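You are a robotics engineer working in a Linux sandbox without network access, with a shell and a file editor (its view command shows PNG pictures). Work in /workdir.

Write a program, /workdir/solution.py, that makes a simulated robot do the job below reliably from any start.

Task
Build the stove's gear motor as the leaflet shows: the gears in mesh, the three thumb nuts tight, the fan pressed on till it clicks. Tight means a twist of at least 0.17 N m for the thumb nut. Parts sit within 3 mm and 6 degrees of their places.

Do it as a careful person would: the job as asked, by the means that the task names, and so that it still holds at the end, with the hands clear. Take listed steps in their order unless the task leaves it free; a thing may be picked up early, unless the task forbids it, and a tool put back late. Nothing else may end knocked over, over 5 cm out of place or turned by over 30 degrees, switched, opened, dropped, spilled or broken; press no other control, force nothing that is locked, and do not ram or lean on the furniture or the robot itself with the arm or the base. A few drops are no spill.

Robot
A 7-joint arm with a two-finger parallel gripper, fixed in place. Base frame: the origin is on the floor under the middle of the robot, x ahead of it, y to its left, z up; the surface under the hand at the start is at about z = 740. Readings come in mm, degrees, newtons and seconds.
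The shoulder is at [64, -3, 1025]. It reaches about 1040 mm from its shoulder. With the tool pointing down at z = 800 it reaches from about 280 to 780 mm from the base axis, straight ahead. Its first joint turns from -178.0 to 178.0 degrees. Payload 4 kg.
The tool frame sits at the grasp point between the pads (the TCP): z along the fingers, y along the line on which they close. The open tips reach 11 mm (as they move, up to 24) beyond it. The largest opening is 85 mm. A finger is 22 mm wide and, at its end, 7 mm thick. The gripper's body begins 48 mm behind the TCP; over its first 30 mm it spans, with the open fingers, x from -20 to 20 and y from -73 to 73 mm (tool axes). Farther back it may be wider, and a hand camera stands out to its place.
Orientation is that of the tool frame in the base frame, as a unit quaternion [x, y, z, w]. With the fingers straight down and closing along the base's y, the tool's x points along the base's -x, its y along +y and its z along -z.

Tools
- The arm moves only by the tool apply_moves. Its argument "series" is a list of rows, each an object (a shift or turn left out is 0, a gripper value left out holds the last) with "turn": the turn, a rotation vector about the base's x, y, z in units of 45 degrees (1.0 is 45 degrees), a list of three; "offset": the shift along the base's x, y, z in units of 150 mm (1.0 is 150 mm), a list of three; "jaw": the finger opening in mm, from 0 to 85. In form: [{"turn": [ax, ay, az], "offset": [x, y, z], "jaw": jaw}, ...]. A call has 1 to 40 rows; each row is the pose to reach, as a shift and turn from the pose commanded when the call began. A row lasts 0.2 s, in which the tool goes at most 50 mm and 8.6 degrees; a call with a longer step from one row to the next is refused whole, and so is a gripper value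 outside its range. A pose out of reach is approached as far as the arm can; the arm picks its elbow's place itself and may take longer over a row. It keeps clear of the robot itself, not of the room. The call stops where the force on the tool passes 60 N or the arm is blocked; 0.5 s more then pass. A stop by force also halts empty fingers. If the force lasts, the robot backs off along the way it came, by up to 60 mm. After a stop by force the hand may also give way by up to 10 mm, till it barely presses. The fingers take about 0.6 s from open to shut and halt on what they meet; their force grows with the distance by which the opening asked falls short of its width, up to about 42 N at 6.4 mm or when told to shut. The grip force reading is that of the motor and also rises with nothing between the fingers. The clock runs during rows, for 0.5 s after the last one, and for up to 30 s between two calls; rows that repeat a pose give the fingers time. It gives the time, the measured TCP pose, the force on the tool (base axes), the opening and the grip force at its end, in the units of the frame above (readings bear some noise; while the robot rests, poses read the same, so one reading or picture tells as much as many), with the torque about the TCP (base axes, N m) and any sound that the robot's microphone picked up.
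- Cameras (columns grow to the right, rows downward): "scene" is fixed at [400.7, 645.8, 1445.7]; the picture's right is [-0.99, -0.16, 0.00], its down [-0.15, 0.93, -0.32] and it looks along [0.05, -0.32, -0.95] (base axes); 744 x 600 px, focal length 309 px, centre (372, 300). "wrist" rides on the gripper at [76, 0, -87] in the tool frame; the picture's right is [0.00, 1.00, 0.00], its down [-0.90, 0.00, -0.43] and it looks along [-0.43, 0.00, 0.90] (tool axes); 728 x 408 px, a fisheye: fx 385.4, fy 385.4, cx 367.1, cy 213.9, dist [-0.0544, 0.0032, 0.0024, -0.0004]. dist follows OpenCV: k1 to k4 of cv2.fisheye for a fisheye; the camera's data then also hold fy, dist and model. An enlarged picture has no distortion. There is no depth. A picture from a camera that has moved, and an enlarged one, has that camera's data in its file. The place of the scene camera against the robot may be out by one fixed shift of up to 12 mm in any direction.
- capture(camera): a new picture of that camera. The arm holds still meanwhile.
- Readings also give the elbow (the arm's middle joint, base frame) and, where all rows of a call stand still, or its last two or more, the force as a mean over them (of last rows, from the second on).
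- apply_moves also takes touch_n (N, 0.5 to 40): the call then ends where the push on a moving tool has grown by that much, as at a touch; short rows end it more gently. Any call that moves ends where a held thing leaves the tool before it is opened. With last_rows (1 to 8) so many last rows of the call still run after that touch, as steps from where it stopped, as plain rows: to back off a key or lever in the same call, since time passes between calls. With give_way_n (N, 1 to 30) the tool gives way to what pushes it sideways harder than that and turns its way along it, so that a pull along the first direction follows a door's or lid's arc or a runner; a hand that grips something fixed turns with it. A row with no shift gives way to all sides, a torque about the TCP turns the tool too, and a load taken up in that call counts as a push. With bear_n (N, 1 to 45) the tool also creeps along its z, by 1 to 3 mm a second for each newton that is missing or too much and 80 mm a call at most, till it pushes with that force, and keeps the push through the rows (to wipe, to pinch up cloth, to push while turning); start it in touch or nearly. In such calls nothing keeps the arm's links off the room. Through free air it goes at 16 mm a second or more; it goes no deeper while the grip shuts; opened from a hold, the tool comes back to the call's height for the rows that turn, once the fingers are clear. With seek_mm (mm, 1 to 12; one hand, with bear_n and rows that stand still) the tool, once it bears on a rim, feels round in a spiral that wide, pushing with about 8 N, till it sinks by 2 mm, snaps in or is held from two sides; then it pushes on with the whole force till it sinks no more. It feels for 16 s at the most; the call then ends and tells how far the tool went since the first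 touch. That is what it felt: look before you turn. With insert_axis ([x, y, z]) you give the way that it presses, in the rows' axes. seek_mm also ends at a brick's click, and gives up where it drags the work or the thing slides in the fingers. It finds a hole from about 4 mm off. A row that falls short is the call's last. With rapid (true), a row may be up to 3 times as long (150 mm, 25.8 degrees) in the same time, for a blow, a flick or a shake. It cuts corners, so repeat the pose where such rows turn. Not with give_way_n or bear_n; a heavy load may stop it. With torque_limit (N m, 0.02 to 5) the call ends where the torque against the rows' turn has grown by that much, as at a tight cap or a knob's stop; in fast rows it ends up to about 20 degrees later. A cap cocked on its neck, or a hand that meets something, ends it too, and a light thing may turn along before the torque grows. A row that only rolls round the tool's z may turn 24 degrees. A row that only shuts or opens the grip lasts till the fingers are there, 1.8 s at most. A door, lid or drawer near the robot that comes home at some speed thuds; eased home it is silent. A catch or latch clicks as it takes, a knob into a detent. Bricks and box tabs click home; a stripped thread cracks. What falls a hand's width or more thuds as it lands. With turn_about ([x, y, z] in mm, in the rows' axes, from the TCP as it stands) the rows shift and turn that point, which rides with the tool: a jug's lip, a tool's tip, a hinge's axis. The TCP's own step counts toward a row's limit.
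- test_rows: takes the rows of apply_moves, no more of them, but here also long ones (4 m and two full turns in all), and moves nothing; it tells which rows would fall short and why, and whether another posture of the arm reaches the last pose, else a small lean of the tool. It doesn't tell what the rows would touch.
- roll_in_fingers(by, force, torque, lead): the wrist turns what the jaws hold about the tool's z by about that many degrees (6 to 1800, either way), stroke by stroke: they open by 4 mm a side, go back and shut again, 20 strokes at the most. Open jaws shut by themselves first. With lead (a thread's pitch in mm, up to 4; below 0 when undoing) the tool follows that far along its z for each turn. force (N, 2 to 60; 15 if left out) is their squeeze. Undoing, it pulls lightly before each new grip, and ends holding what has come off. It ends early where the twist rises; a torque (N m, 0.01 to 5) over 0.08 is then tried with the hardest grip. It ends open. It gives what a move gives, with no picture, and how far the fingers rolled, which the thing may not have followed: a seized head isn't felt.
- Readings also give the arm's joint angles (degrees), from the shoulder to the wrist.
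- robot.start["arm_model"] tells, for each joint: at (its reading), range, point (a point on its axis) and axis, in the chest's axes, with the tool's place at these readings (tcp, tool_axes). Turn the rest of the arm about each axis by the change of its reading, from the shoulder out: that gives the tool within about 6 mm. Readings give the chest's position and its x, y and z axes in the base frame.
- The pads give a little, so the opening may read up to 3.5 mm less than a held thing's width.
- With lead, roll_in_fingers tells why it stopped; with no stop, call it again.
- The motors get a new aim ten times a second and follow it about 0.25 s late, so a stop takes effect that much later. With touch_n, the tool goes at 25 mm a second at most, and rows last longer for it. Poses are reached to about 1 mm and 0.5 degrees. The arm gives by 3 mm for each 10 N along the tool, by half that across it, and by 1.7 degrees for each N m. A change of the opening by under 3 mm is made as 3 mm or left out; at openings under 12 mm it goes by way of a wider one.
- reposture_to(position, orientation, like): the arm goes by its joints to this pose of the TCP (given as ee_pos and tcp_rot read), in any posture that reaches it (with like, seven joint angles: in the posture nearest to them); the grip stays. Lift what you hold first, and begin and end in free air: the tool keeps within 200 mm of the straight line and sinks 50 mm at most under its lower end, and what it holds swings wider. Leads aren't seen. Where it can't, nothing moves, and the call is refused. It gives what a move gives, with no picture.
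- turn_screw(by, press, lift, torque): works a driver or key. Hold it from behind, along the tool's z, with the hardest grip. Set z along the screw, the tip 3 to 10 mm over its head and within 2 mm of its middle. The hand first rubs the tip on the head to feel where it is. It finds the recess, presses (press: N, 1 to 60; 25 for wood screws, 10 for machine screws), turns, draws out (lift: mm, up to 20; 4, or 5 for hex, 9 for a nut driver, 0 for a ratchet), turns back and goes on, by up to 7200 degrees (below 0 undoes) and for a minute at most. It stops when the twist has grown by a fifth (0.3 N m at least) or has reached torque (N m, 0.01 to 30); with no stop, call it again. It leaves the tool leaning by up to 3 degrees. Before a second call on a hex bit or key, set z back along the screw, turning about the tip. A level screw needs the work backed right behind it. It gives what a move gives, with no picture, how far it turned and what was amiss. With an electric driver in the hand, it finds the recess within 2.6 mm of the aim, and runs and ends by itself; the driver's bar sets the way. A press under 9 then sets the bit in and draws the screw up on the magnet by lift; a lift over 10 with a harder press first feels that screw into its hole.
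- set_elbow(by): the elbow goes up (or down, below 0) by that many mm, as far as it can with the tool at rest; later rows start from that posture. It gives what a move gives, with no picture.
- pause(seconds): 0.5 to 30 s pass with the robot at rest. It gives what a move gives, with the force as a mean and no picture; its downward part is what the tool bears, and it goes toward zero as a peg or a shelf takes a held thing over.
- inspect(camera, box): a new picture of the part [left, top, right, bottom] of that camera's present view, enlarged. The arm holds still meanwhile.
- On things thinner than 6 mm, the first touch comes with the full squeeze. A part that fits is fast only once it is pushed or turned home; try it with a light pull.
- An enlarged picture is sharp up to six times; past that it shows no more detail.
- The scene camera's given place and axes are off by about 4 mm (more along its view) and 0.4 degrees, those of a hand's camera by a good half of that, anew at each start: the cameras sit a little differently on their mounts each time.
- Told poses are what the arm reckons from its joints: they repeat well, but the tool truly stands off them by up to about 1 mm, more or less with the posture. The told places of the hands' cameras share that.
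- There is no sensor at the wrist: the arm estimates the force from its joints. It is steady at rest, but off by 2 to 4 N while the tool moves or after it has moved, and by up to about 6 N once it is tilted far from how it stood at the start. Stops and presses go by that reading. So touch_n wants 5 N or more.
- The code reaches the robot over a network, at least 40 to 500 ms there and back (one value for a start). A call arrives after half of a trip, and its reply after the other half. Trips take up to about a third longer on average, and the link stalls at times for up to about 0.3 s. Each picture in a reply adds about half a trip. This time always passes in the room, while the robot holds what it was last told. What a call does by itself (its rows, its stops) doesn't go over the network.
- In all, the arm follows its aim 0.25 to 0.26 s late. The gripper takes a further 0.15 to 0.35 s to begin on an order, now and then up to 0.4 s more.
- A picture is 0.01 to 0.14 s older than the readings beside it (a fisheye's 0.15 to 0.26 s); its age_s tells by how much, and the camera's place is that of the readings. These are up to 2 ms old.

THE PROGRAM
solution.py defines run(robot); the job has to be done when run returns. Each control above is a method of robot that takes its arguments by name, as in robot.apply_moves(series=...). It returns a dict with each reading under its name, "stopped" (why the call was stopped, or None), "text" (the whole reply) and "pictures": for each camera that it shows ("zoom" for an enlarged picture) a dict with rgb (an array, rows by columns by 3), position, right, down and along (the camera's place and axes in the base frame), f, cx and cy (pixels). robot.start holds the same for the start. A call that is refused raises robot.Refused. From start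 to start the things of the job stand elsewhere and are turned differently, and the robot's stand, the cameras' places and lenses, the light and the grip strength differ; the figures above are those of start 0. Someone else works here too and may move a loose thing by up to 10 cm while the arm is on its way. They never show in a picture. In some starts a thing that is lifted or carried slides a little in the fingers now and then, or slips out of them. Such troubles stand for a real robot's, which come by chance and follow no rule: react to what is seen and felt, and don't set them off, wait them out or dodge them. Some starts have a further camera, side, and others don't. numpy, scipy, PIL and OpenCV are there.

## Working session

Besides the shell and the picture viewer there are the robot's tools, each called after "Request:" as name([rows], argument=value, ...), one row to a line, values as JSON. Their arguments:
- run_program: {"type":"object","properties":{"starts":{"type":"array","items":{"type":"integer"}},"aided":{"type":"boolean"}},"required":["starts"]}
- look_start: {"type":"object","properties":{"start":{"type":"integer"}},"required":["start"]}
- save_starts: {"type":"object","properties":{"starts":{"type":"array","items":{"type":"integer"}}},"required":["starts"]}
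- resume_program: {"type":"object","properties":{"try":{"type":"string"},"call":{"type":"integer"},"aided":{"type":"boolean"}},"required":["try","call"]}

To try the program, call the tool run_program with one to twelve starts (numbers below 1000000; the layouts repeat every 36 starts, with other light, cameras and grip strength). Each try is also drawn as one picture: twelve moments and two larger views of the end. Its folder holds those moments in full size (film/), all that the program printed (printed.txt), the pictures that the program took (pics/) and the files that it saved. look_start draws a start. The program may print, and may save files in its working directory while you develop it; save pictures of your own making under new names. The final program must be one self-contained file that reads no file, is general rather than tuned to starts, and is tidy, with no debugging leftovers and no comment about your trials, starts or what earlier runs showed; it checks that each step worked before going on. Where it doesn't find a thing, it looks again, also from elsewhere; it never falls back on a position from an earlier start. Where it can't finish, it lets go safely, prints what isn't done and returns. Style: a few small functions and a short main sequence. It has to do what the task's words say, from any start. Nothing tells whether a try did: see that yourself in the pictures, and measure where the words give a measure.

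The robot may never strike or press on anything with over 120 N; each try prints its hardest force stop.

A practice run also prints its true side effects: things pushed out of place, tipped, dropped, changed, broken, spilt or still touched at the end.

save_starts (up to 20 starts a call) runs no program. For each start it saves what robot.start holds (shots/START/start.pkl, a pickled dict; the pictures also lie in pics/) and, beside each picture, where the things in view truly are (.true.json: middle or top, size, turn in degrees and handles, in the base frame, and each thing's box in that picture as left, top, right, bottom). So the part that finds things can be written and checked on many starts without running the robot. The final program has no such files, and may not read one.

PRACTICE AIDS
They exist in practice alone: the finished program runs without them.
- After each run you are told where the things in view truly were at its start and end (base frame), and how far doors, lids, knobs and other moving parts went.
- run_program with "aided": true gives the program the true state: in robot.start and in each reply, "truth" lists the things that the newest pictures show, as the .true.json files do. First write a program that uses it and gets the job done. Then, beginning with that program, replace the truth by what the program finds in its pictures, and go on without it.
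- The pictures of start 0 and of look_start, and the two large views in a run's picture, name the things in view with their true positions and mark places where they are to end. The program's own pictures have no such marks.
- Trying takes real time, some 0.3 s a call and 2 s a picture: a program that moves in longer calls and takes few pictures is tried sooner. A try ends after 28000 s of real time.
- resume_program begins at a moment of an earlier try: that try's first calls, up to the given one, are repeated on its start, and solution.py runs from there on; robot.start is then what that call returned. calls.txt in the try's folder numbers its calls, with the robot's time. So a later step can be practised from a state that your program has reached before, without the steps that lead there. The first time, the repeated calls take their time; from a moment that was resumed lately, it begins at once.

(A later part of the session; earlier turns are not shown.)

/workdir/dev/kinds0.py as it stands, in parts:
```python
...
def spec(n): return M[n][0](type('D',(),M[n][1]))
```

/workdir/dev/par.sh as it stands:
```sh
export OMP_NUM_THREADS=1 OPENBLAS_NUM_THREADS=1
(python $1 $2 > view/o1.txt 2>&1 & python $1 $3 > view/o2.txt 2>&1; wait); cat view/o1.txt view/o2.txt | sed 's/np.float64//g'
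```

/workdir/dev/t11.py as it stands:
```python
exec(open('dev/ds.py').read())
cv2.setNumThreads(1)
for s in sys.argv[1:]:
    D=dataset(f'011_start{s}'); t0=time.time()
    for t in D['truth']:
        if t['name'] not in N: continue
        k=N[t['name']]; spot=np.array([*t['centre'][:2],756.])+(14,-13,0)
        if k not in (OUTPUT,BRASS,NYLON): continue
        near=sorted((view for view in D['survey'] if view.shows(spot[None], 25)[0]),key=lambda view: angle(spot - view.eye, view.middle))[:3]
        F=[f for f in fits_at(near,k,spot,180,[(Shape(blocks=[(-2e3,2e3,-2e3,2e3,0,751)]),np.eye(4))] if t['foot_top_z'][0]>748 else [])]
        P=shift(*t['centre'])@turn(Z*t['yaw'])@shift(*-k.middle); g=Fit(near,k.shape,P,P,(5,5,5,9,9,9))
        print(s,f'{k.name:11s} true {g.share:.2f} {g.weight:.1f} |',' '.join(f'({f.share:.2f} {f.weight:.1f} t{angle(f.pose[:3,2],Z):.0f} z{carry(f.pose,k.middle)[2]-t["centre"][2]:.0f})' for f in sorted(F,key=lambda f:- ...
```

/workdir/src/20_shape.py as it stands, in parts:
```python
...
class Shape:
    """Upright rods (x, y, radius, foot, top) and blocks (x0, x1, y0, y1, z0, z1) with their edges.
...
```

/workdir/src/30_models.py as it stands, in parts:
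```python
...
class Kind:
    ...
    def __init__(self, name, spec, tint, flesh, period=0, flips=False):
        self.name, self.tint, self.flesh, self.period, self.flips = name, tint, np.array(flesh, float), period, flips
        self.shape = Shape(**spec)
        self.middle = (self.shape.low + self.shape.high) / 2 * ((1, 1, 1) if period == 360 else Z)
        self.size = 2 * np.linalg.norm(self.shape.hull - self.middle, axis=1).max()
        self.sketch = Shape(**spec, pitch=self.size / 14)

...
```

```bash
cd /workdir; python - <<'E'
s=open('src/30_models.py').read()
s=s.replace("self.sketch = Shape(**spec, pitch=self.size / 14)",'''blurred = dict(paths=(), rings=[*spec["rings"], (0, 0, spec["fringes"][0][2] - 2, spec["fringes"][0][3] + 2)]) if 0 < period < 20 else {}
        self.sketch = Shape(**{**spec, **blurred}, pitch=self.size / 14)''')
open('src/30_models.py','w').write(s)
E
sh dev/par.sh dev/t11.py "29 10 4 21 0 2" "7 13 27 35 22 31" | sort -k2,2 -s
```

```text
29 brass gear  true 0.63 6.9 | (0.45 2.7 t180 z-1) (0.38 1.8 t175 z-1) (0.31 0.8 t164 z-4) 0
10 brass gear  true 0.66 7.6 | (0.64 7.1 t1 z-2) (0.63 7.0 t1 z-2) 0
4 brass gear  true 0.67 7.6 | (0.64 7.1 t1 z-1) (0.44 3.4 t6 z-0) (0.38 1.8 t176 z-3) 0
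21 brass gear  true 0.68 7.5 | (0.68 7.5 t1 z0) (0.62 6.5 t1 z0) (0.41 2.2 t167 z-2) 0
0 brass gear  true 0.83 10.7 | (0.83 10.6 t1 z1) (0.74 9.0 t1 z0) (0.55 4.0 t167 z-4) 0
2 brass gear  true 0.80 10.1 | (0.80 10.1 t1 z-1) (0.66 7.5 t1 z-1) (0.52 5.0 t10 z3) 0
7 brass gear  true 0.76 8.7 | (0.76 8.5 t4 z0) (0.52 3.6 t177 z-3) (0.49 3.2 t176 z-3) 4
13 brass gear  true 0.85 10.9 | (0.84 10.9 t4 z-0) (0.73 8.8 t3 z-1) (0.49 3.3 t164 z-4) 3
27 brass gear  true 0.52 5.0 | (0.56 5.6 t1 z1) (0.51 4.7 t3 z0) (0.43 2.5 t167 z-2) 0
35 brass gear  true 0.64 7.2 | (0.64 7.1 t1 z-1) (0.60 6.5 t1 z-2) 0
22 brass gear  true 0.82 10.5 | (0.82 10.3 t3 z-0) (0.55 4.0 t165 z-5) (0.41 2.1 t136 z-0) 3
31 brass gear  true 0.71 8.3 | (0.71 8.4 t0 z-1) (0.44 3.5 t1 z1) (0.50 3.4 t179 z-1) 0
29 nylon gear  true 0.41 2.8 | (0.44 3.2 t1 z-1) (0.48 3.1 t178 z-2) (0.43 3.1 t1 z-1) 0
10 nylon gear  true 0.50 4.3 | (0.47 3.7 t0 z-2) (0.44 3.2 t0 z-2) (0.46 2.7 t179 z-1) 0
4 nylon gear  true 0.57 5.6 | (0.57 5.6 t1 z-2) (0.52 4.7 t1 z-1) (0.53 3.8 t176 z-1) 0
21 nylon gear  true 0.72 8.2 | (0.72 8.2 t1 z-1) (0.62 6.5 t1 z-1) (0.56 5.4 t6 z0) 0
0 nylon gear  true 0.74 8.4 |  5
2 nylon gear  true 0.59 5.7 | (0.54 4.8 t0 z-0) (0.46 3.6 t0 z0) (0.45 2.6 t178 z-2) 0
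7 nylon gear  true 0.81 9.8 | (0.82 9.9 t8 z-2) (0.81 9.8 t8 z-2) (0.69 7.7 t8 z-2) 8
13 nylon gear  true 0.63 6.7 | (0.63 6.7 t1 z-1) (0.54 5.0 t0 z-2) (0.60 4.7 t177 z0) 0
27 nylon gear  true 0.35 1.8 | (0.50 4.4 t1 z1) (0.46 3.7 t0 z1) (0.43 2.4 t174 z-2) 0
35 nylon gear  true 0.58 5.8 | (0.58 5.8 t1 z-1) (0.54 5.0 t1 z-1) (0.47 2.9 t177 z-1) 0
22 nylon gear  true 0.72 8.2 | (0.72 8.1 t1 z-0) (0.67 7.3 t1 z-1) (0.39 2.4 t10 z-0) 0
31 nylon gear  true 0.66 7.2 | (0.66 7.2 t0 z0) (0.53 4.8 t2 z-1) (0.53 3.6 t175 z-1) 0
29 output gear true 0.15 -1.9 | (0.32 1.2 t105 z6) (0.30 0.8 t106 z5) (0.30 0.8 t108 z1) 111
10 output gear true 0.75 9.4 | (0.75 9.4 t0 z-2) (0.64 7.4 t0 z-2) (0.40 2.9 t12 z1) 0
4 output gear true 0.64 7.1 | (0.57 5.8 t0 z-3) (0.48 4.2 t1 z-4) 0
21 output gear true 0.18 -1.4 | (0.71 8.6 t29 z-1) (0.47 4.2 t30 z-1) (0.28 0.6 t14 z1) 29
0 output gear true 0.76 9.8 | (0.64 7.4 t0 z-1) (0.48 4.4 t2 z1) (0.44 3.5 t12 z-1) 0
2 output gear true 0.36 2.0 | (0.71 8.3 t0 z-1) (0.60 6.3 t0 z-2) (0.48 4.2 t11 z-1) 0
7 output gear true 0.74 9.0 | (0.73 8.9 t0 z-2) (0.63 7.0 t0 z-2) (0.37 2.2 t15 z-1) 0
13 output gear true 0.82 11.0 | (0.82 10.9 t0 z-1) (0.81 10.8 t0 z-1) (0.49 4.6 t14 z-3) 0
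27 output gear true 0.51 5.0 | (0.36 2.0 t15 z0) (0.35 2.0 t16 z-1) (0.25 -0.0 t14 z-1) 0
35 output gear true 0.70 8.6 | (0.70 8.6 t0 z-1) (0.67 8.0 t0 z-2) (0.40 2.8 t13 z1) 0
22 output gear true 0.78 10.0 | (0.66 7.6 t1 z-2) (0.42 3.2 t2 z-5) 0
31 output gear true 0.77 9.8 |  0
```

```bash
cd /workdir; ls; wc -l src/*.py dev/*.py; cat src/10_math.py src/20_shape.py
```

```text
dev
pics
runs
shots
solution.py
src
start0
view
   78 src/10_math.py
   72 src/20_shape.py
  131 src/30_models.py
  193 src/40_view.py
  144 src/50_spot.py
  150 src/60_arm.py
   10 dev/c1.py
   13 dev/c2.py
    7 dev/c3.py
    7 dev/c4.py
   14 dev/c5.py
   63 dev/cal.py
   42 dev/d1.py
   33 dev/d2.py
   17 dev/ds.py
   13 dev/e1.py
   22 dev/e2.py
   34 dev/e3.py
   22 dev/e4.py
   18 dev/e5.py
   84 dev/explib.py
   33 dev/kinds0.py
   12 dev/m1.py
    7 dev/mont.py
   14 dev/t1.py
   13 dev/t10.py
   12 dev/t11.py
   20 dev/t2.py
    4 dev/t3.py
   13 dev/t4.py
   17 dev/t5.py
   18 dev/t6.py
   10 dev/t7.py
   21 dev/t8.py
   14 dev/t9.py
   19 dev/tri.py
   28 dev/vw.py
 1422 total
import itertools

import cv2
import numpy as np
from numpy.lib.stride_tricks import sliding_window_view
from scipy import ndimage
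from scipy.spatial.transform import Rotation

# ---------------------------------------------------------------- frames (mm, degrees)

X, Y, Z = np.eye(3)
TABLE = 740.0


def unit(v):
    return v / np.maximum(np.linalg.norm(v, axis=-1, keepdims=True), 1e-12)


def frame(rot=np.eye(3), at=(0, 0, 0)):
    pose = np.eye(4)
    pose[:3, :3], pose[:3, 3] = rot, at
    return pose


def shift(x, y, z):
    return frame(at=(x, y, z))


def turn(rotvec):
    return frame(cv2.Rodrigues(np.radians(np.asarray(rotvec, float)))[0])


def inverse(pose):
    return frame(pose[:3, :3].T, -pose[:3, :3].T @ pose[:3, 3])


def carry(pose, points):
    return np.asarray(points, float) @ pose[:3, :3].T + pose[:3, 3]


def moved(pose, by):
    return shift(*by) @ pose


def nudged(pose, x):
    """The pose shifted by x[:3] and turned by x[3:6] along its own axes."""
    return pose @ frame(turn(x[3:6])[:3, :3], x[:3])


def turn_between(a, b):
    """The rotation vector, in the outer frame, that takes pose a's axes to pose b's."""
    return Rotation.from_matrix(b[:3, :3] @ a[:3, :3].T).as_rotvec(degrees=True)


def angle(a, b):
    return np.degrees(np.arccos(np.clip(unit(a) @ unit(b), -1, 1)))


def angle_about(a, b, axis):
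    return np.degrees(np.arctan2(np.cross(a, b) @ axis, a @ b - (a @ axis) * (b @ axis)))


def swing(a, b):
    """The least turn that takes direction a to direction b."""
    axis = np.cross(a, b)
    if np.linalg.norm(axis) < 1e-9:
        axis = np.cross(a, X if abs(a[0]) < 0.9 else Y)
    return turn(unit(axis) * angle(a, b))


def heading(azimuth, elevation=0.0):
    a, e = np.radians([azimuth, elevation])
    return np.array([np.cos(a) * np.cos(e), np.sin(a) * np.cos(e), np.sin(e)])


def bearing(v):
    return np.degrees(np.arctan2(v[1], v[0]))


# ---------------------------------------------------------------- shapes

class Shape:
    """Upright rods (x, y, radius, foot, top) and blocks (x0, x1, y0, y1, z0, z1) with their edges.

    rings (x, y, radius, z) and paths (lists of corners) are further edges on them;
    cores are rods that hide what is behind them but show no clean edge themselves;
    fringes are rods that neither hide nor show, round teeth and blades.
    """

    def __init__(self, rods=(), blocks=(), rings=(), paths=(), cores=(), fringes=(), pitch=1.5):
        self.pitch = pitch
        self.shafts = np.array(rods, float).reshape(-1, 5)
        self.rods = np.array([*rods, *cores], float).reshape(-1, 5)
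        self.bulk = np.array([*rods, *cores, *fringes], float).reshape(-1, 5)
        self.blocks = np.array(blocks, float).reshape(-1, 3, 2)
        rims = [(x, y, r, z) for x, y, r, *ends in rods for z in ends]
        lines = [pair for path in paths for pair in zip(path, path[1:])]
        for block in self.blocks:
            corners = np.array(list(itertools.product(*block)))
            lines += [(a, b) for a, b in itertools.combinations(corners, 2) if (a != b).sum() == 1]
        pieces = [self.ring(*ring) for ring in [*rims, *rings]] + [self.line(*pair) for pair in lines]
        self.points, self.tangents = map(np.vstack, zip(*pieces))
        self.hull = np.vstack([self.points] + [self.ring(x, y, r, z)[0] for x, y, r, *ends in [*cores, *fringes] for z in ends])
        self.low, self.high = self.hull.min(0), self.hull.max(0)

    def ring(self, x, y, r, z):
        a = np.linspace(0, 2 * np.pi, max(12, int(2 * np.pi * r / self.pitch)), endpoint=False)
        c, s = np.cos(a), np.sin(a)
        return np.c_[x + r * c, y + r * s, z + 0 * a], np.c_[-s, c, 0 * a]

    def line(self, a, b):
        a, b = np.asarray(a, float), np.asarray(b, float)
        n = max(1, int(np.linalg.norm(b - a) / self.pitch))
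        return a + np.outer((np.arange(n) + 0.5) / n, b - a), np.tile(unit(b - a), (n, 1))

    def distance(self, points):
        """How far each point is from the nearest solid; below zero inside."""
        p = points[:, None]
        rods = np.stack([np.linalg.norm(p[..., :2] - self.bulk[:, :2], axis=2) - self.bulk[:, 2],
                         np.maximum(self.bulk[:, 3] - p[..., 2], p[..., 2] - self.bulk[:, 4])], 2)
        blocks = np.maximum(self.blocks[..., 0] - p, p - self.blocks[..., 1])
        return np.hstack([np.linalg.norm(d.clip(0), axis=2) + d.max(2).clip(None, 0) for d in (rods, blocks)]).min(1)

    def hides(self, points, eye, skin=-0.15):
        """Which points have one of the solids, grown by skin, between them and the eye."""
        p, d = points[:, None], (eye - points)[:, None] + 1e-9
        a, b = (self.blocks[..., 0] - skin - p) / d, (self.blocks[..., 1] + skin - p) / d
        by_block = np.minimum(a, b).max(2).clip(0) < np.maximum(a, b).min(2).clip(None, 1)
        q, flat = p[..., :2] - self.rods[:, :2], (d[..., :2] ** 2).sum(2)
        mid = -(q * d[..., :2]).sum(2) / flat
        half = np.sqrt((mid ** 2 - ((q ** 2).sum(2) - (self.rods[:, 2] + skin) ** 2) / flat).clip(0))
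        a, b = (self.rods[:, 3] - skin - p[..., 2]) / d[..., 2], (self.rods[:, 4] + skin - p[..., 2]) / d[..., 2]
        enter = np.maximum(mid - half, np.minimum(a, b)).clip(0)
        leave = np.minimum(mid + half, np.maximum(a, b)).clip(None, 1)
        return by_block.any(1) | (enter < leave).any(1)

    def edges(self, eye, every=1):
        """The edge points that show from the eye, with their tangents."""
        pieces = [(self.points, self.tangents)]
        for x, y, r, foot, top in self.shafts:
            away = np.hypot(eye[0] - x, eye[1] - y)
            if away > 1.5 * r:
                for side in (-1, 1):
                    a = np.arctan2(eye[1] - y, eye[0] - x) + side * np.arccos(r / away)
                    xy = (x + r * np.cos(a), y + r * np.sin(a))
                    pieces.append(self.line((*xy, foot), (*xy, top)))
        points, tangents = (np.vstack(piece)[::every] for piece in zip(*pieces))
        shown = ~self.hides(points, eye)
        return points[shown], tangents[shown]
```

```bash
cd /workdir; cat src/30_models.py src/40_view.py
```

```text
# ---------------------------------------------------------------- the things

class Kind:
    """A kind of part, in a frame with z along its axis and the origin at its foot.

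    period is the turn about z after which it looks the same (0 if round); tint tells which colours it may have.
    """

    def __init__(self, name, spec, tint, flesh, period=0, flips=False):
        self.name, self.tint, self.flesh, self.period, self.flips = name, tint, np.array(flesh, float), period, flips
        self.shape = Shape(**spec)
        self.middle = (self.shape.low + self.shape.high) / 2 * ((1, 1, 1) if period == 360 else Z)
        self.size = 2 * np.linalg.norm(self.shape.hull - self.middle, axis=1).max()
        blurred = dict(paths=(), rings=[*spec["rings"], (0, 0, spec["fringes"][0][2] - 2, spec["fringes"][0][3] + 2)]) if 0 < period < 20 else {}
        self.sketch = Shape(**{**spec, **blurred}, pitch=self.size / 14)

    def attitudes(self, most_tilt, step=15):
        """Turns that cover the ways in which it may lie."""
        return [turn(heading(azimuth) * tilt) @ turn(Z * yaw)
                for tilt in range(0, min(most_tilt, 90 if self.flips else 180) + 1, step)
                for azimuth in np.linspace(0, 360, max(1, round(360 * np.sin(np.radians(tilt)) / step)), endpoint=False)
                for yaw in range(0, max(int(self.period), 1), 10)]

    def apart(self, a, b):
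        """About how far (mm) its surface lies apart in the two poses."""
        lean = angle(a[:3, 2], b[:3, 2])
        spin = self.period and abs((angle_about(a[:3, 0], b[:3, 0], a[:3, 2]) + self.period / 2) % self.period - self.period / 2)
        turned = (min(lean, 180 - lean) if self.flips else lean) + spin
        return np.linalg.norm(carry(a, self.middle) - carry(b, self.middle)) + np.radians(turned) * self.size / 2


def circle(radius, z, n=12):
    return [heading(a) * radius + Z * z for a in np.arange(n) * 360 / n]


def gear(teeth, root, under, over, hub, top, end, pinion):
    """A toothed wheel with a hub above it, whose end shows a ring (radius, z), and a pinion or stub below."""
    flanks = [carry(turn(Z * a), [(root + 0.4, 0.8 * side, over - 0.7), (root + 3.5, 0.25 * side, over - 0.7)])
              for a in np.arange(teeth) * 360 / teeth for side in (-1, 1)]
    return dict(rods=[(0, 0, hub, over, top)], cores=[(0, 0, root, under, over), (0, 0, 6, 0, under)], paths=flanks,
                rings=[(0, 0, root, over), (0, 0, *end), (0, 0, 6, 0)], fringes=[(0, 0, root + 3.6, under, over), (0, 0, pinion, 0, under)])


def black(r, g, b):
    return np.maximum(r, b) < 105


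def blue(r, g, b):
    return b > 1.15 * r + 5


def red(r, g, b):
    return (r > 1.5 * g) & (g < 1.35 * b + 15)


def grey(r, g, b):
    return r < 1.15 * b + 5


def green(r, g, b):
    return (g + 6 > 1.08 * (r + 6)) & (g > b)


def wooden(r, g, b):
    return (r > g) & (g + 6 > 1.05 * (b + 6)) | (r > 244)


def golden(r, g, b):
    return (b < 0.45 * r) | (g > 0.94 * r) & (b < 0.75 * r)


BUSH = Kind("bush", dict(rods=[(0, 0, 8.85, 0, 7.4), (0, 0, 11.9, 7.4, 13.7)], rings=[(0, 0, 7.1, 14), (0, 0, 6.3, 0)]),
            golden, circle(9.5, 14) + circle(7.5, 0))
OUTPUT = Kind("output gear", gear(36, 24.68, 12.5, 19.25, 5.98, 78.05, (4.14, 79.85), 6),
              grey, circle(16, 17) + [Z * z for z in range(30, 80, 10)], 10)
BRASS = Kind("brass gear", gear(36, 24.78, 9.1, 15.2, 6.94, 34.8, (3.82, 35.1), 10.4), golden, circle(16, 14), 10)
NYLON = Kind("nylon gear", gear(34, 23.43, 8.3, 14.1, 6.9, 25.7, (3.2, 25.9), 10.4), grey, circle(15, 13), 360 / 34)
SLEEVE = Kind("sleeve", dict(rods=[(0, 0, 7.93, 0, 49.85)], rings=[(0, 0, 4.4, 50), (0, 0, 4.4, -0.1)]),
              black, [p for z in range(5, 50, 10) for p in circle(4, z, 4)], flips=True)
TOP = Kind("top plate", dict(
    blocks=[(-55.7, 88.6, -16.85, 16.85, 0, 7.85), (88.6, 128.7, -54.4, 54.4, 0, 7.85),
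            (88.6, 128.7, 17.3, 25.4, 7.85, 14.06), (88.6, 128.7, -25.4, -17.3, 7.85, 14.06)],
    rods=[(105, y, 2.17, 14.06, 20.3) for y in (-22, 22)],
    rings=[(x, y, 3.57, 7.85) for x, y in ((-44, 0), (36, 0), (72, 0), (105, 44), (105, -44))]
    + [(0, 0, 6.55, 7.85), (105, 0, 10.97, 7.85)]),
    grey, [(x, y, 8) for x in range(-40, 90, 20) for y in (-10, 10)] + [(x, y, 8) for x in (95, 120) for y in (-40, 40)], 360)
ROTOR = Kind("rotor", dict(
    rods=[(0, 0, 2.98, 69.4, 77.8), (0, 0, 3.95, 52.45, 69.4), (0, 0, 12.9, 34.2, 51.2), (0, 0, 12.9, 27.5, 30.7)],
    cores=[(0, 0, 11, 30.7, 34.2), (0, 0, 9.7, 20, 27.5), (0, 0, 4.5, 0, 20)], fringes=[(0, 0, 9, 0, 9)],
    rings=[(0, 0, 11.73, 52.45), (0, 0, 12.91, 36.05), (0, 0, 2, 78.8), (0, 0, 9.7, 20)]),
    grey, circle(8, 50, 6) + circle(8, 38, 6) + circle(8, 26, 6) + [Z * 4, Z * 60])
COIL = Kind("coil", dict(
    blocks=[(-18.74, 20.28, -28.86, 28.86, 0, 17.59), (20.28, 40.66, 17, 28.86, 0, 17.59), (20.28, 40.66, -28.86, -17, 0, 17.59),
            (22.5, 48.13, 15.39, 17, -4.8, 23.5), (22.5, 48.13, -17, -15.39, -4.8, 23.5)],
    cores=[(35, y, 10, -2, 21) for y in (-6, 6)], rings=[(0, 0, 14.04, 17.59), (0, 22, 3.22, 17.59), (0, -22, 3.22, 17.59)]),
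    black, [(x, y, z) for x in (-12, 12, 32) for y in (-23, 23) for z in (4, 15)], 360)
BRIDGE = Kind("bridge", dict(blocks=[(-9.8, 9.8, -52.51, 52.51, 26.52, 34.06)],
                             rods=[(0, 44, 8.77, 0, 26.52), (0, -44, 8.77, 0, 26.52), (0, 0, 8.03, 34.06, 38.27)],
                             rings=[(0, 44, 3.9, 34.06), (0, -44, 3.9, 34.06), (0, 0, 5.01, 38.27)]),
              blue, [(x, y, 31) for x in (-6, 6) for y in (-48, -32, -18, 18, 32, 48)] + [(0, 44, 10), (0, -44, 10)], 180)
NUT = Kind("nut", dict(rods=[(0, 0, 8, 0, 5), (0, 0, 12.48, 5, 14.15)], rings=[(0, 0, 3.4, 14.3), (0, 0, 3.5, 0)]),
           golden, circle(9, 14) + circle(9, 7))
FAN = Kind("fan", dict(rods=[(0, 0, 7.97, 10.78, 18.71)], cores=[(0, 0, 7, 0, 10.78)], fringes=[(0, 0, 23.5, 0.5, 7.5)],
                       paths=[carry(turn(Z * a), [(6.5, -1.74, 2.97), (22.4, -8.28, 1.15), (22.25, 8.67, 7.18), (6.5, 2.08, 7.18)])
                              for a in range(0, 360, 60)]), red, circle(17, 4, 6) + circle(4, 18, 4), 60)

PLATE, BOARD = TABLE + 22, TABLE + 11.5
STUDS = [(-44, 0, 67), (105, 44, 102), (105, -44, 102)]
BASE = Shape(
    rods=[(0, 0, 12.8, 0, 9.1), (36, 0, 5.8, 0, 15.3), (72, 0, 5.8, 0, 24.3), (36, 0, 2.85, 15.3, 56.6),
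          (72, 0, 2.85, 24.3, 56.6), *[(x, y, 2.85, 0, top - 0.7) for x, y, top in STUDS]],
    blocks=[(-57.4, 129.8, -55.6, 55.6, -5, 0)],
    rings=[(0, 0, 9.4, 9.1), *[(x, y, 5.6, 2.4) for x in (-46, 65.6) for y in (-46, 46)]], pitch=2)
BASE_MIDDLE = 36.0
PLINTH = Shape(blocks=[(-80, 153, -70, 70, -22, -5)], fringes=[(x, y, 6, 0, 5) for x in (-46, 65.6) for y in (-46, 46)], pitch=3)
PEG_BOARD = Shape(
    blocks=[(-129.5, 129.5, -104, 104, -11.5, 0)],
    rods=[(-85, 47.8, 13.9, 0, 14.5), (101.8, -58, 17.9, 0, 29.5), (-99.5, -58, 5, 0, 8), (-0.5, 47.8, 2.2, 0, 12),
          (85, 47.8, 2.2, 0, 12), *[(x, -58, 2.2, 0, 12) for x in (-50, -2, 46)]],
    rings=[(-85, 47.8, 6.5, 14.5), (101.8, -58, 10.9, 29.5)], pitch=2.5)
PARTS_BOARD = Shape(
    blocks=[(-139, 139, -139.5, 139.5, -11.5, 0), (-121, -76, -44, -36, 0, 8), (-121, -76, -88, -80, 0, 8),
            (-102.5, -93, 48, 100, 0, 12)],
    rods=[(-6.4, y, 2.2, 0, 12) for y in (-18, -106)], pitch=2.5)
LEAFLET = Shape(blocks=[(-205, 205, 0, 3, 0, 300)], pitch=3)
LEAFLET_LEAN = turn(X * -28)
for k, t in ((BUSH, 180), (OUTPUT, 120), (BRASS, 30), (NYLON, 30), (SLEEVE, 90), (TOP, 0), (ROTOR, 15), (COIL, 30), (BRIDGE, 15), (NUT, 180), (FAN, 30)):
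    k.usual_tilt = t
PARTS = [BUSH, OUTPUT, BRASS, NYLON, SLEEVE, SLEEVE, SLEEVE, TOP, ROTOR, COIL, BRIDGE, NUT, NUT, NUT, FAN]
DEBUG = None

# ---------------------------------------------------------------- pictures and edge fitting

class View:
    """An undistorted picture, the place of its camera and the things (shape, pose) known to be in the way."""

    def __init__(self, picture, mount=np.eye(4), screens=()):
        axes = np.column_stack([picture[name] for name in ("right", "down", "along")])
        self.told = frame(Rotation.from_matrix(axes).as_matrix(), picture["position"])
        self.pose = self.told @ mount
        self.f, self.centre = picture["f"], np.array([picture["cx"], picture["cy"]]) - 0.5
        self.rgb, self.screens, self.blurs = np.ascontiguousarray(picture["rgb"]), list(screens), {}

    @property
    def eye(self):
        return self.pose[:3, 3]

    @property
    def middle(self):
        """The direction in which the picture's middle lies."""
        return unit(self.pose[:3, :3] @ [*(np.array(self.rgb.shape[1::-1]) / 2 - self.centre), self.f])

    def project(self, points):
        local = (points - self.eye) @ self.pose[:3, :3]
        return self.centre + self.f * local[..., :2] / np.maximum(local[..., 2:], 1)

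    def scale(self, point):
        """Pixels to the millimetre at that point."""
        return self.f / max((point - self.eye) @ self.pose[:3, 2], 1)

    def shows(self, points, margin=3):
        uv = self.project(points)
        seen = ((uv > margin) & (uv < np.array(self.rgb.shape[1::-1]) - margin)).all(-1)
        for shape, pose in self.screens:
            back = inverse(pose)
            seen &= ~shape.hides(carry(back, points), carry(back, self.eye), 0.3)
        return seen

    def tones(self, blur):
        level = max(0, round(2 * np.log2(blur / 0.8)))
        if level not in self.blurs:
            self.blurs[level] = cv2.GaussianBlur(np.sqrt((self.rgb + np.float32(8)) / 263), (0, 0), 0.8 * 2 ** (level / 2))
        return self.blurs[level]

    def outline(self, shape, pose, every=1):
        """The shape's edge points that show (in its own frame), their pixels and their normals."""
        points, tangents = shape.edges(carry(inverse(pose), self.eye), every)
        seen = self.shows(carry(pose, points))
        points, tangents = points[seen], tangents[seen]
        uv = self.project(carry(pose, points))
        along = unit(self.project(carry(pose, points + 0.1 * tangents)) - uv)
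        return points, uv, along[:, ::-1] * (1, -1)

    def snap(self, uv, normals, reach):
        """How far along each normal (pixels, within reach) the picture's edge lies, and how clear it is (0 to 1)."""
        if not len(uv):
            return np.zeros(0), np.zeros(0)
        step, ticks = max(0.5, reach / 8), np.arange(-10, 11)
        span = max(step, 1.0)
        grid = (uv[:, None, None] + normals[:, None, None] * (ticks * step)[:, None, None]
                + (normals[:, ::-1] * (1, -1))[:, None, None] * np.array([-1.5, 0, 1.5])[:, None] * span)
        taps = cv2.remap(self.tones(0.8 * span), grid.reshape(len(uv), -1, 2).astype(np.float32), None,
                         cv2.INTER_LINEAR, borderMode=cv2.BORDER_REPLICATE)
        profile = taps.reshape(len(uv), len(ticks), 3, 3).mean(2)
        slope = np.linalg.norm(profile[:, 2:] - profile[:, :-2], axis=2) * span / step
        before, peak, after = slope[:, :-2], slope[:, 1:-1], slope[:, 2:]
        clear = peak ** 2 / (peak ** 2 + 0.05 ** 2) * ((peak >= before) & (peak > after))
        best = (clear * peak ** 0.25 * np.exp(-0.5 * (ticks[2:-2] * step / (0.7 * reach)) ** 2)).argmax(1)
        before, peak, after, clear = (a[np.arange(len(uv)), best] for a in (before, peak, after, clear))
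        between = 0.5 * (after - before) / np.maximum(2 * peak - before - after, 1e-6)
        return (ticks[2:-2][best] + between.clip(-0.5, 0.5)) * step, clear


def adjust(pairs, place, spread, reaches, x=None):
    """The parameters x that lay each (view, shape) of pairs, at the poses place(x), on its picture's edges.

    spread tells how far each parameter may be from zero; reaches, how far (mm) to look for edges in each round.
    """
    spread = np.asarray(spread, float)
    x = np.zeros(len(spread)) if x is None else x
    for reach in reaches:
        found = []
        for (view, shape), pose in zip(pairs, place(x)):
            points, uv, normals = view.outline(shape, pose, 1 if reach < 1.5 else 2)
            scale = view.scale(pose[:3, 3])
            off, clear = view.snap(uv, normals, max(reach * scale, 1.5))
            found.append((view, points, normals / scale, ((uv * normals).sum(1) + off) / scale, clear))

        def misses(x):
            return np.concatenate([(view.project(carry(pose, points)) * normals).sum(1) - aim
                                   for (view, points, normals, aim, _), pose in zip(found, place(x))])

        miss, clear = misses(x), np.concatenate([f[4] for f in found])
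        slopes = np.column_stack([(misses(x + d) - miss) / 0.01 for d in 0.01 * np.eye(len(x))])
        change = np.zeros(len(x))
        for width in (0.6 * reach, 0.35 * reach, 0.25 * reach):
            weight = clear / (1 + ((miss + slopes @ change) / width) ** 2) ** 2 / (0.4 + 0.5 * reach) ** 2
            change = -np.linalg.solve(slopes.T * weight @ slopes + np.diag(spread ** -2.0),
                                      slopes.T * weight @ miss + x / spread ** 2)
        x = x + change
    return x


def borne_out(view, shape, pose, within=0.45):
    """For each of the shape's edge points that should show, how surely (0 to 1) the picture has an edge there."""
    _, uv, normals = view.outline(shape, pose)
    slack = max(within * view.scale(pose[:3, 3]), 1.0)
    off, clear = view.snap(uv, normals, 2.5 * slack)
    return clear * np.exp(-0.5 * (off / slack) ** 4)


class Fit:
    """The pose, shifted and turned along the axes of the frame about, at which the shape fits the pictures best.

    share is the part of its edges that they bear out; weight also grows with the number of these.
    """

    def __init__(self, views, shape, pose, about, spread, reaches=(3, 2, 1.5, 1, 0.7, 0.5)):
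        play = 0.15 if len(views) > 1 else 1e-3

        def place(x):
            self.pose = nudged(about, x) @ inverse(about) @ pose
            return [moved(self.pose, view.pose[:3, :2] @ off) for view, off in zip(views, x[6:].reshape(-1, 2))]

        x = adjust([(view, shape) for view in views], place, [*spread] + [play] * (2 * len(views)), reaches)
        marks = np.concatenate([borne_out(view, shape, seen) for view, seen in zip(views, place(x))])
        self.share = marks.sum() / (len(marks) + 10)
        self.weight = (self.share - 0.25) * np.sqrt(len(marks) / len(views))


def tinted(rgb, tint):
    return tint(*np.moveaxis(rgb.astype(np.float32), -1, 0)).astype(np.float32)


def facing(view, point, mm, half):
    """The view as a camera would have it that looks straight at the point, with mm to the pixel, 2 * half across."""
    rot = (swing(view.pose[:3, 2], point - view.eye) @ view.pose)[:3, :3]
    f = np.linalg.norm(point - view.eye) / mm
    source = np.array([[view.f, 0, view.centre[0]], [0, view.f, view.centre[1]], [0, 0, 1]])
    warp = source @ view.pose[:3, :3].T @ rot @ np.linalg.inv([[f, 0, half], [0, f, half], [0, 0, 1]])
    smooth = cv2.GaussianBlur(view.rgb, (0, 0), max(0.3, 0.4 * mm * view.scale(point)))
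    rgb = cv2.warpPerspective(smooth, warp, (2 * half, 2 * half), flags=cv2.INTER_LINEAR | cv2.WARP_INVERSE_MAP,
                              borderMode=cv2.BORDER_REPLICATE)
    return View(dict(right=rot[:, 0], down=rot[:, 1], along=rot[:, 2], position=view.eye, f=f,
                     cx=half + 0.5, cy=half + 0.5, rgb=rgb))


def edge_layers(view):
    """How clear an edge there is in each of eight directions, at half the picture's size."""
    dx, dy = (cv2.Sobel(view.tones(0.8), -1, *order) / 4 for order in ((1, 0), (0, 1)))
    cross, odd = 2 * (dx * dy).sum(2), (dx * dx - dy * dy).sum(2)
    power, direction = np.hypot(cross, odd), np.arctan2(cross, odd)
    clear = power / (power + 0.06 ** 2)
    layers = np.array([cv2.GaussianBlur(cv2.dilate(clear * np.cos(direction - k * np.pi / 4).clip(0) ** 2, np.ones((3, 3))),
                                        (0, 0), 1.3)[::2, ::2] for k in range(8)], np.float32)
    return layers - 0.6 * layers.mean(0)


def search(views, kind, around, radius, attitudes, keep=6):
    """The likeliest rough poses of a thing of that kind, in one of the attitudes, at rest within radius of the point."""
    cell = kind.size / 36
    slide, margin = int((radius + 25) / cell), int(0.62 * kind.size / cell) + 2
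    across = np.arange(-radius, radius + 0.1, cell)
    heights = np.arange(TABLE, TABLE + 30 + kind.size / 2, 1.5 * cell)
    spots = np.stack(np.meshgrid(heights, around[0] + across, around[1] + across, indexing="ij")[::-1], -1)[..., [1, 0, 2]]
    patches = []
    for view in views:
        patch = facing(view, around, cell / 2, 2 * (slide + margin))
        layers = np.concatenate([edge_layers(patch), tinted(patch.rgb, kind.tint)[None, ::2, ::2]])
        cells = np.rint((patch.project(spots) - patch.centre) / 2 + slide).astype(int).clip(0, 2 * slide - 1)
        patches.append((patch, sliding_window_view(layers, (2 * slide, 2 * slide), (1, 2)), cells[..., 1] * 2 * slide + cells[..., 0]))
    found = []
    for attitude in attitudes:
        pose = shift(*around) @ attitude @ shift(*-kind.middle)
        feet = heights - around[2] + carry(pose, kind.shape.hull)[:, 2].min() - TABLE
        levels = np.flatnonzero((feet > -cell) & (feet < 26 + cell))
        total = np.zeros((len(levels), len(across), len(across)), np.float32)
        for patch, windows, cells in patches:
            _, uv, normals = patch.outline(kind.sketch, pose)
            bins = np.rint(np.arctan2(normals[:, 1], normals[:, 0]) * 8 / np.pi).astype(int) % 8
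            u, v = (np.rint(uv / 2).astype(int) - slide).clip(0, 2 * margin).T
            score = windows[bins, v, u].sum(0) / (len(uv) + 5)
            u, v = (np.rint(patch.project(carry(pose, kind.flesh)) / 2).astype(int) - slide).clip(0, 2 * margin).T
            total += (score + 0.4 * windows[8, v, u].mean(0)).ravel()[cells[levels]]
        if total.size:
            level, i, j = np.unravel_index(total.argmax(), total.shape)
            found.append((total.max(), moved(pose, spots[levels[level], i, j] - around)))
    best = []
    for _, pose in sorted(found, key=lambda f: -f[0]):
        if len(best) < keep and all(kind.apart(pose, other) > 3.5 * cell for other in best):
            best.append(pose)
    return best
```

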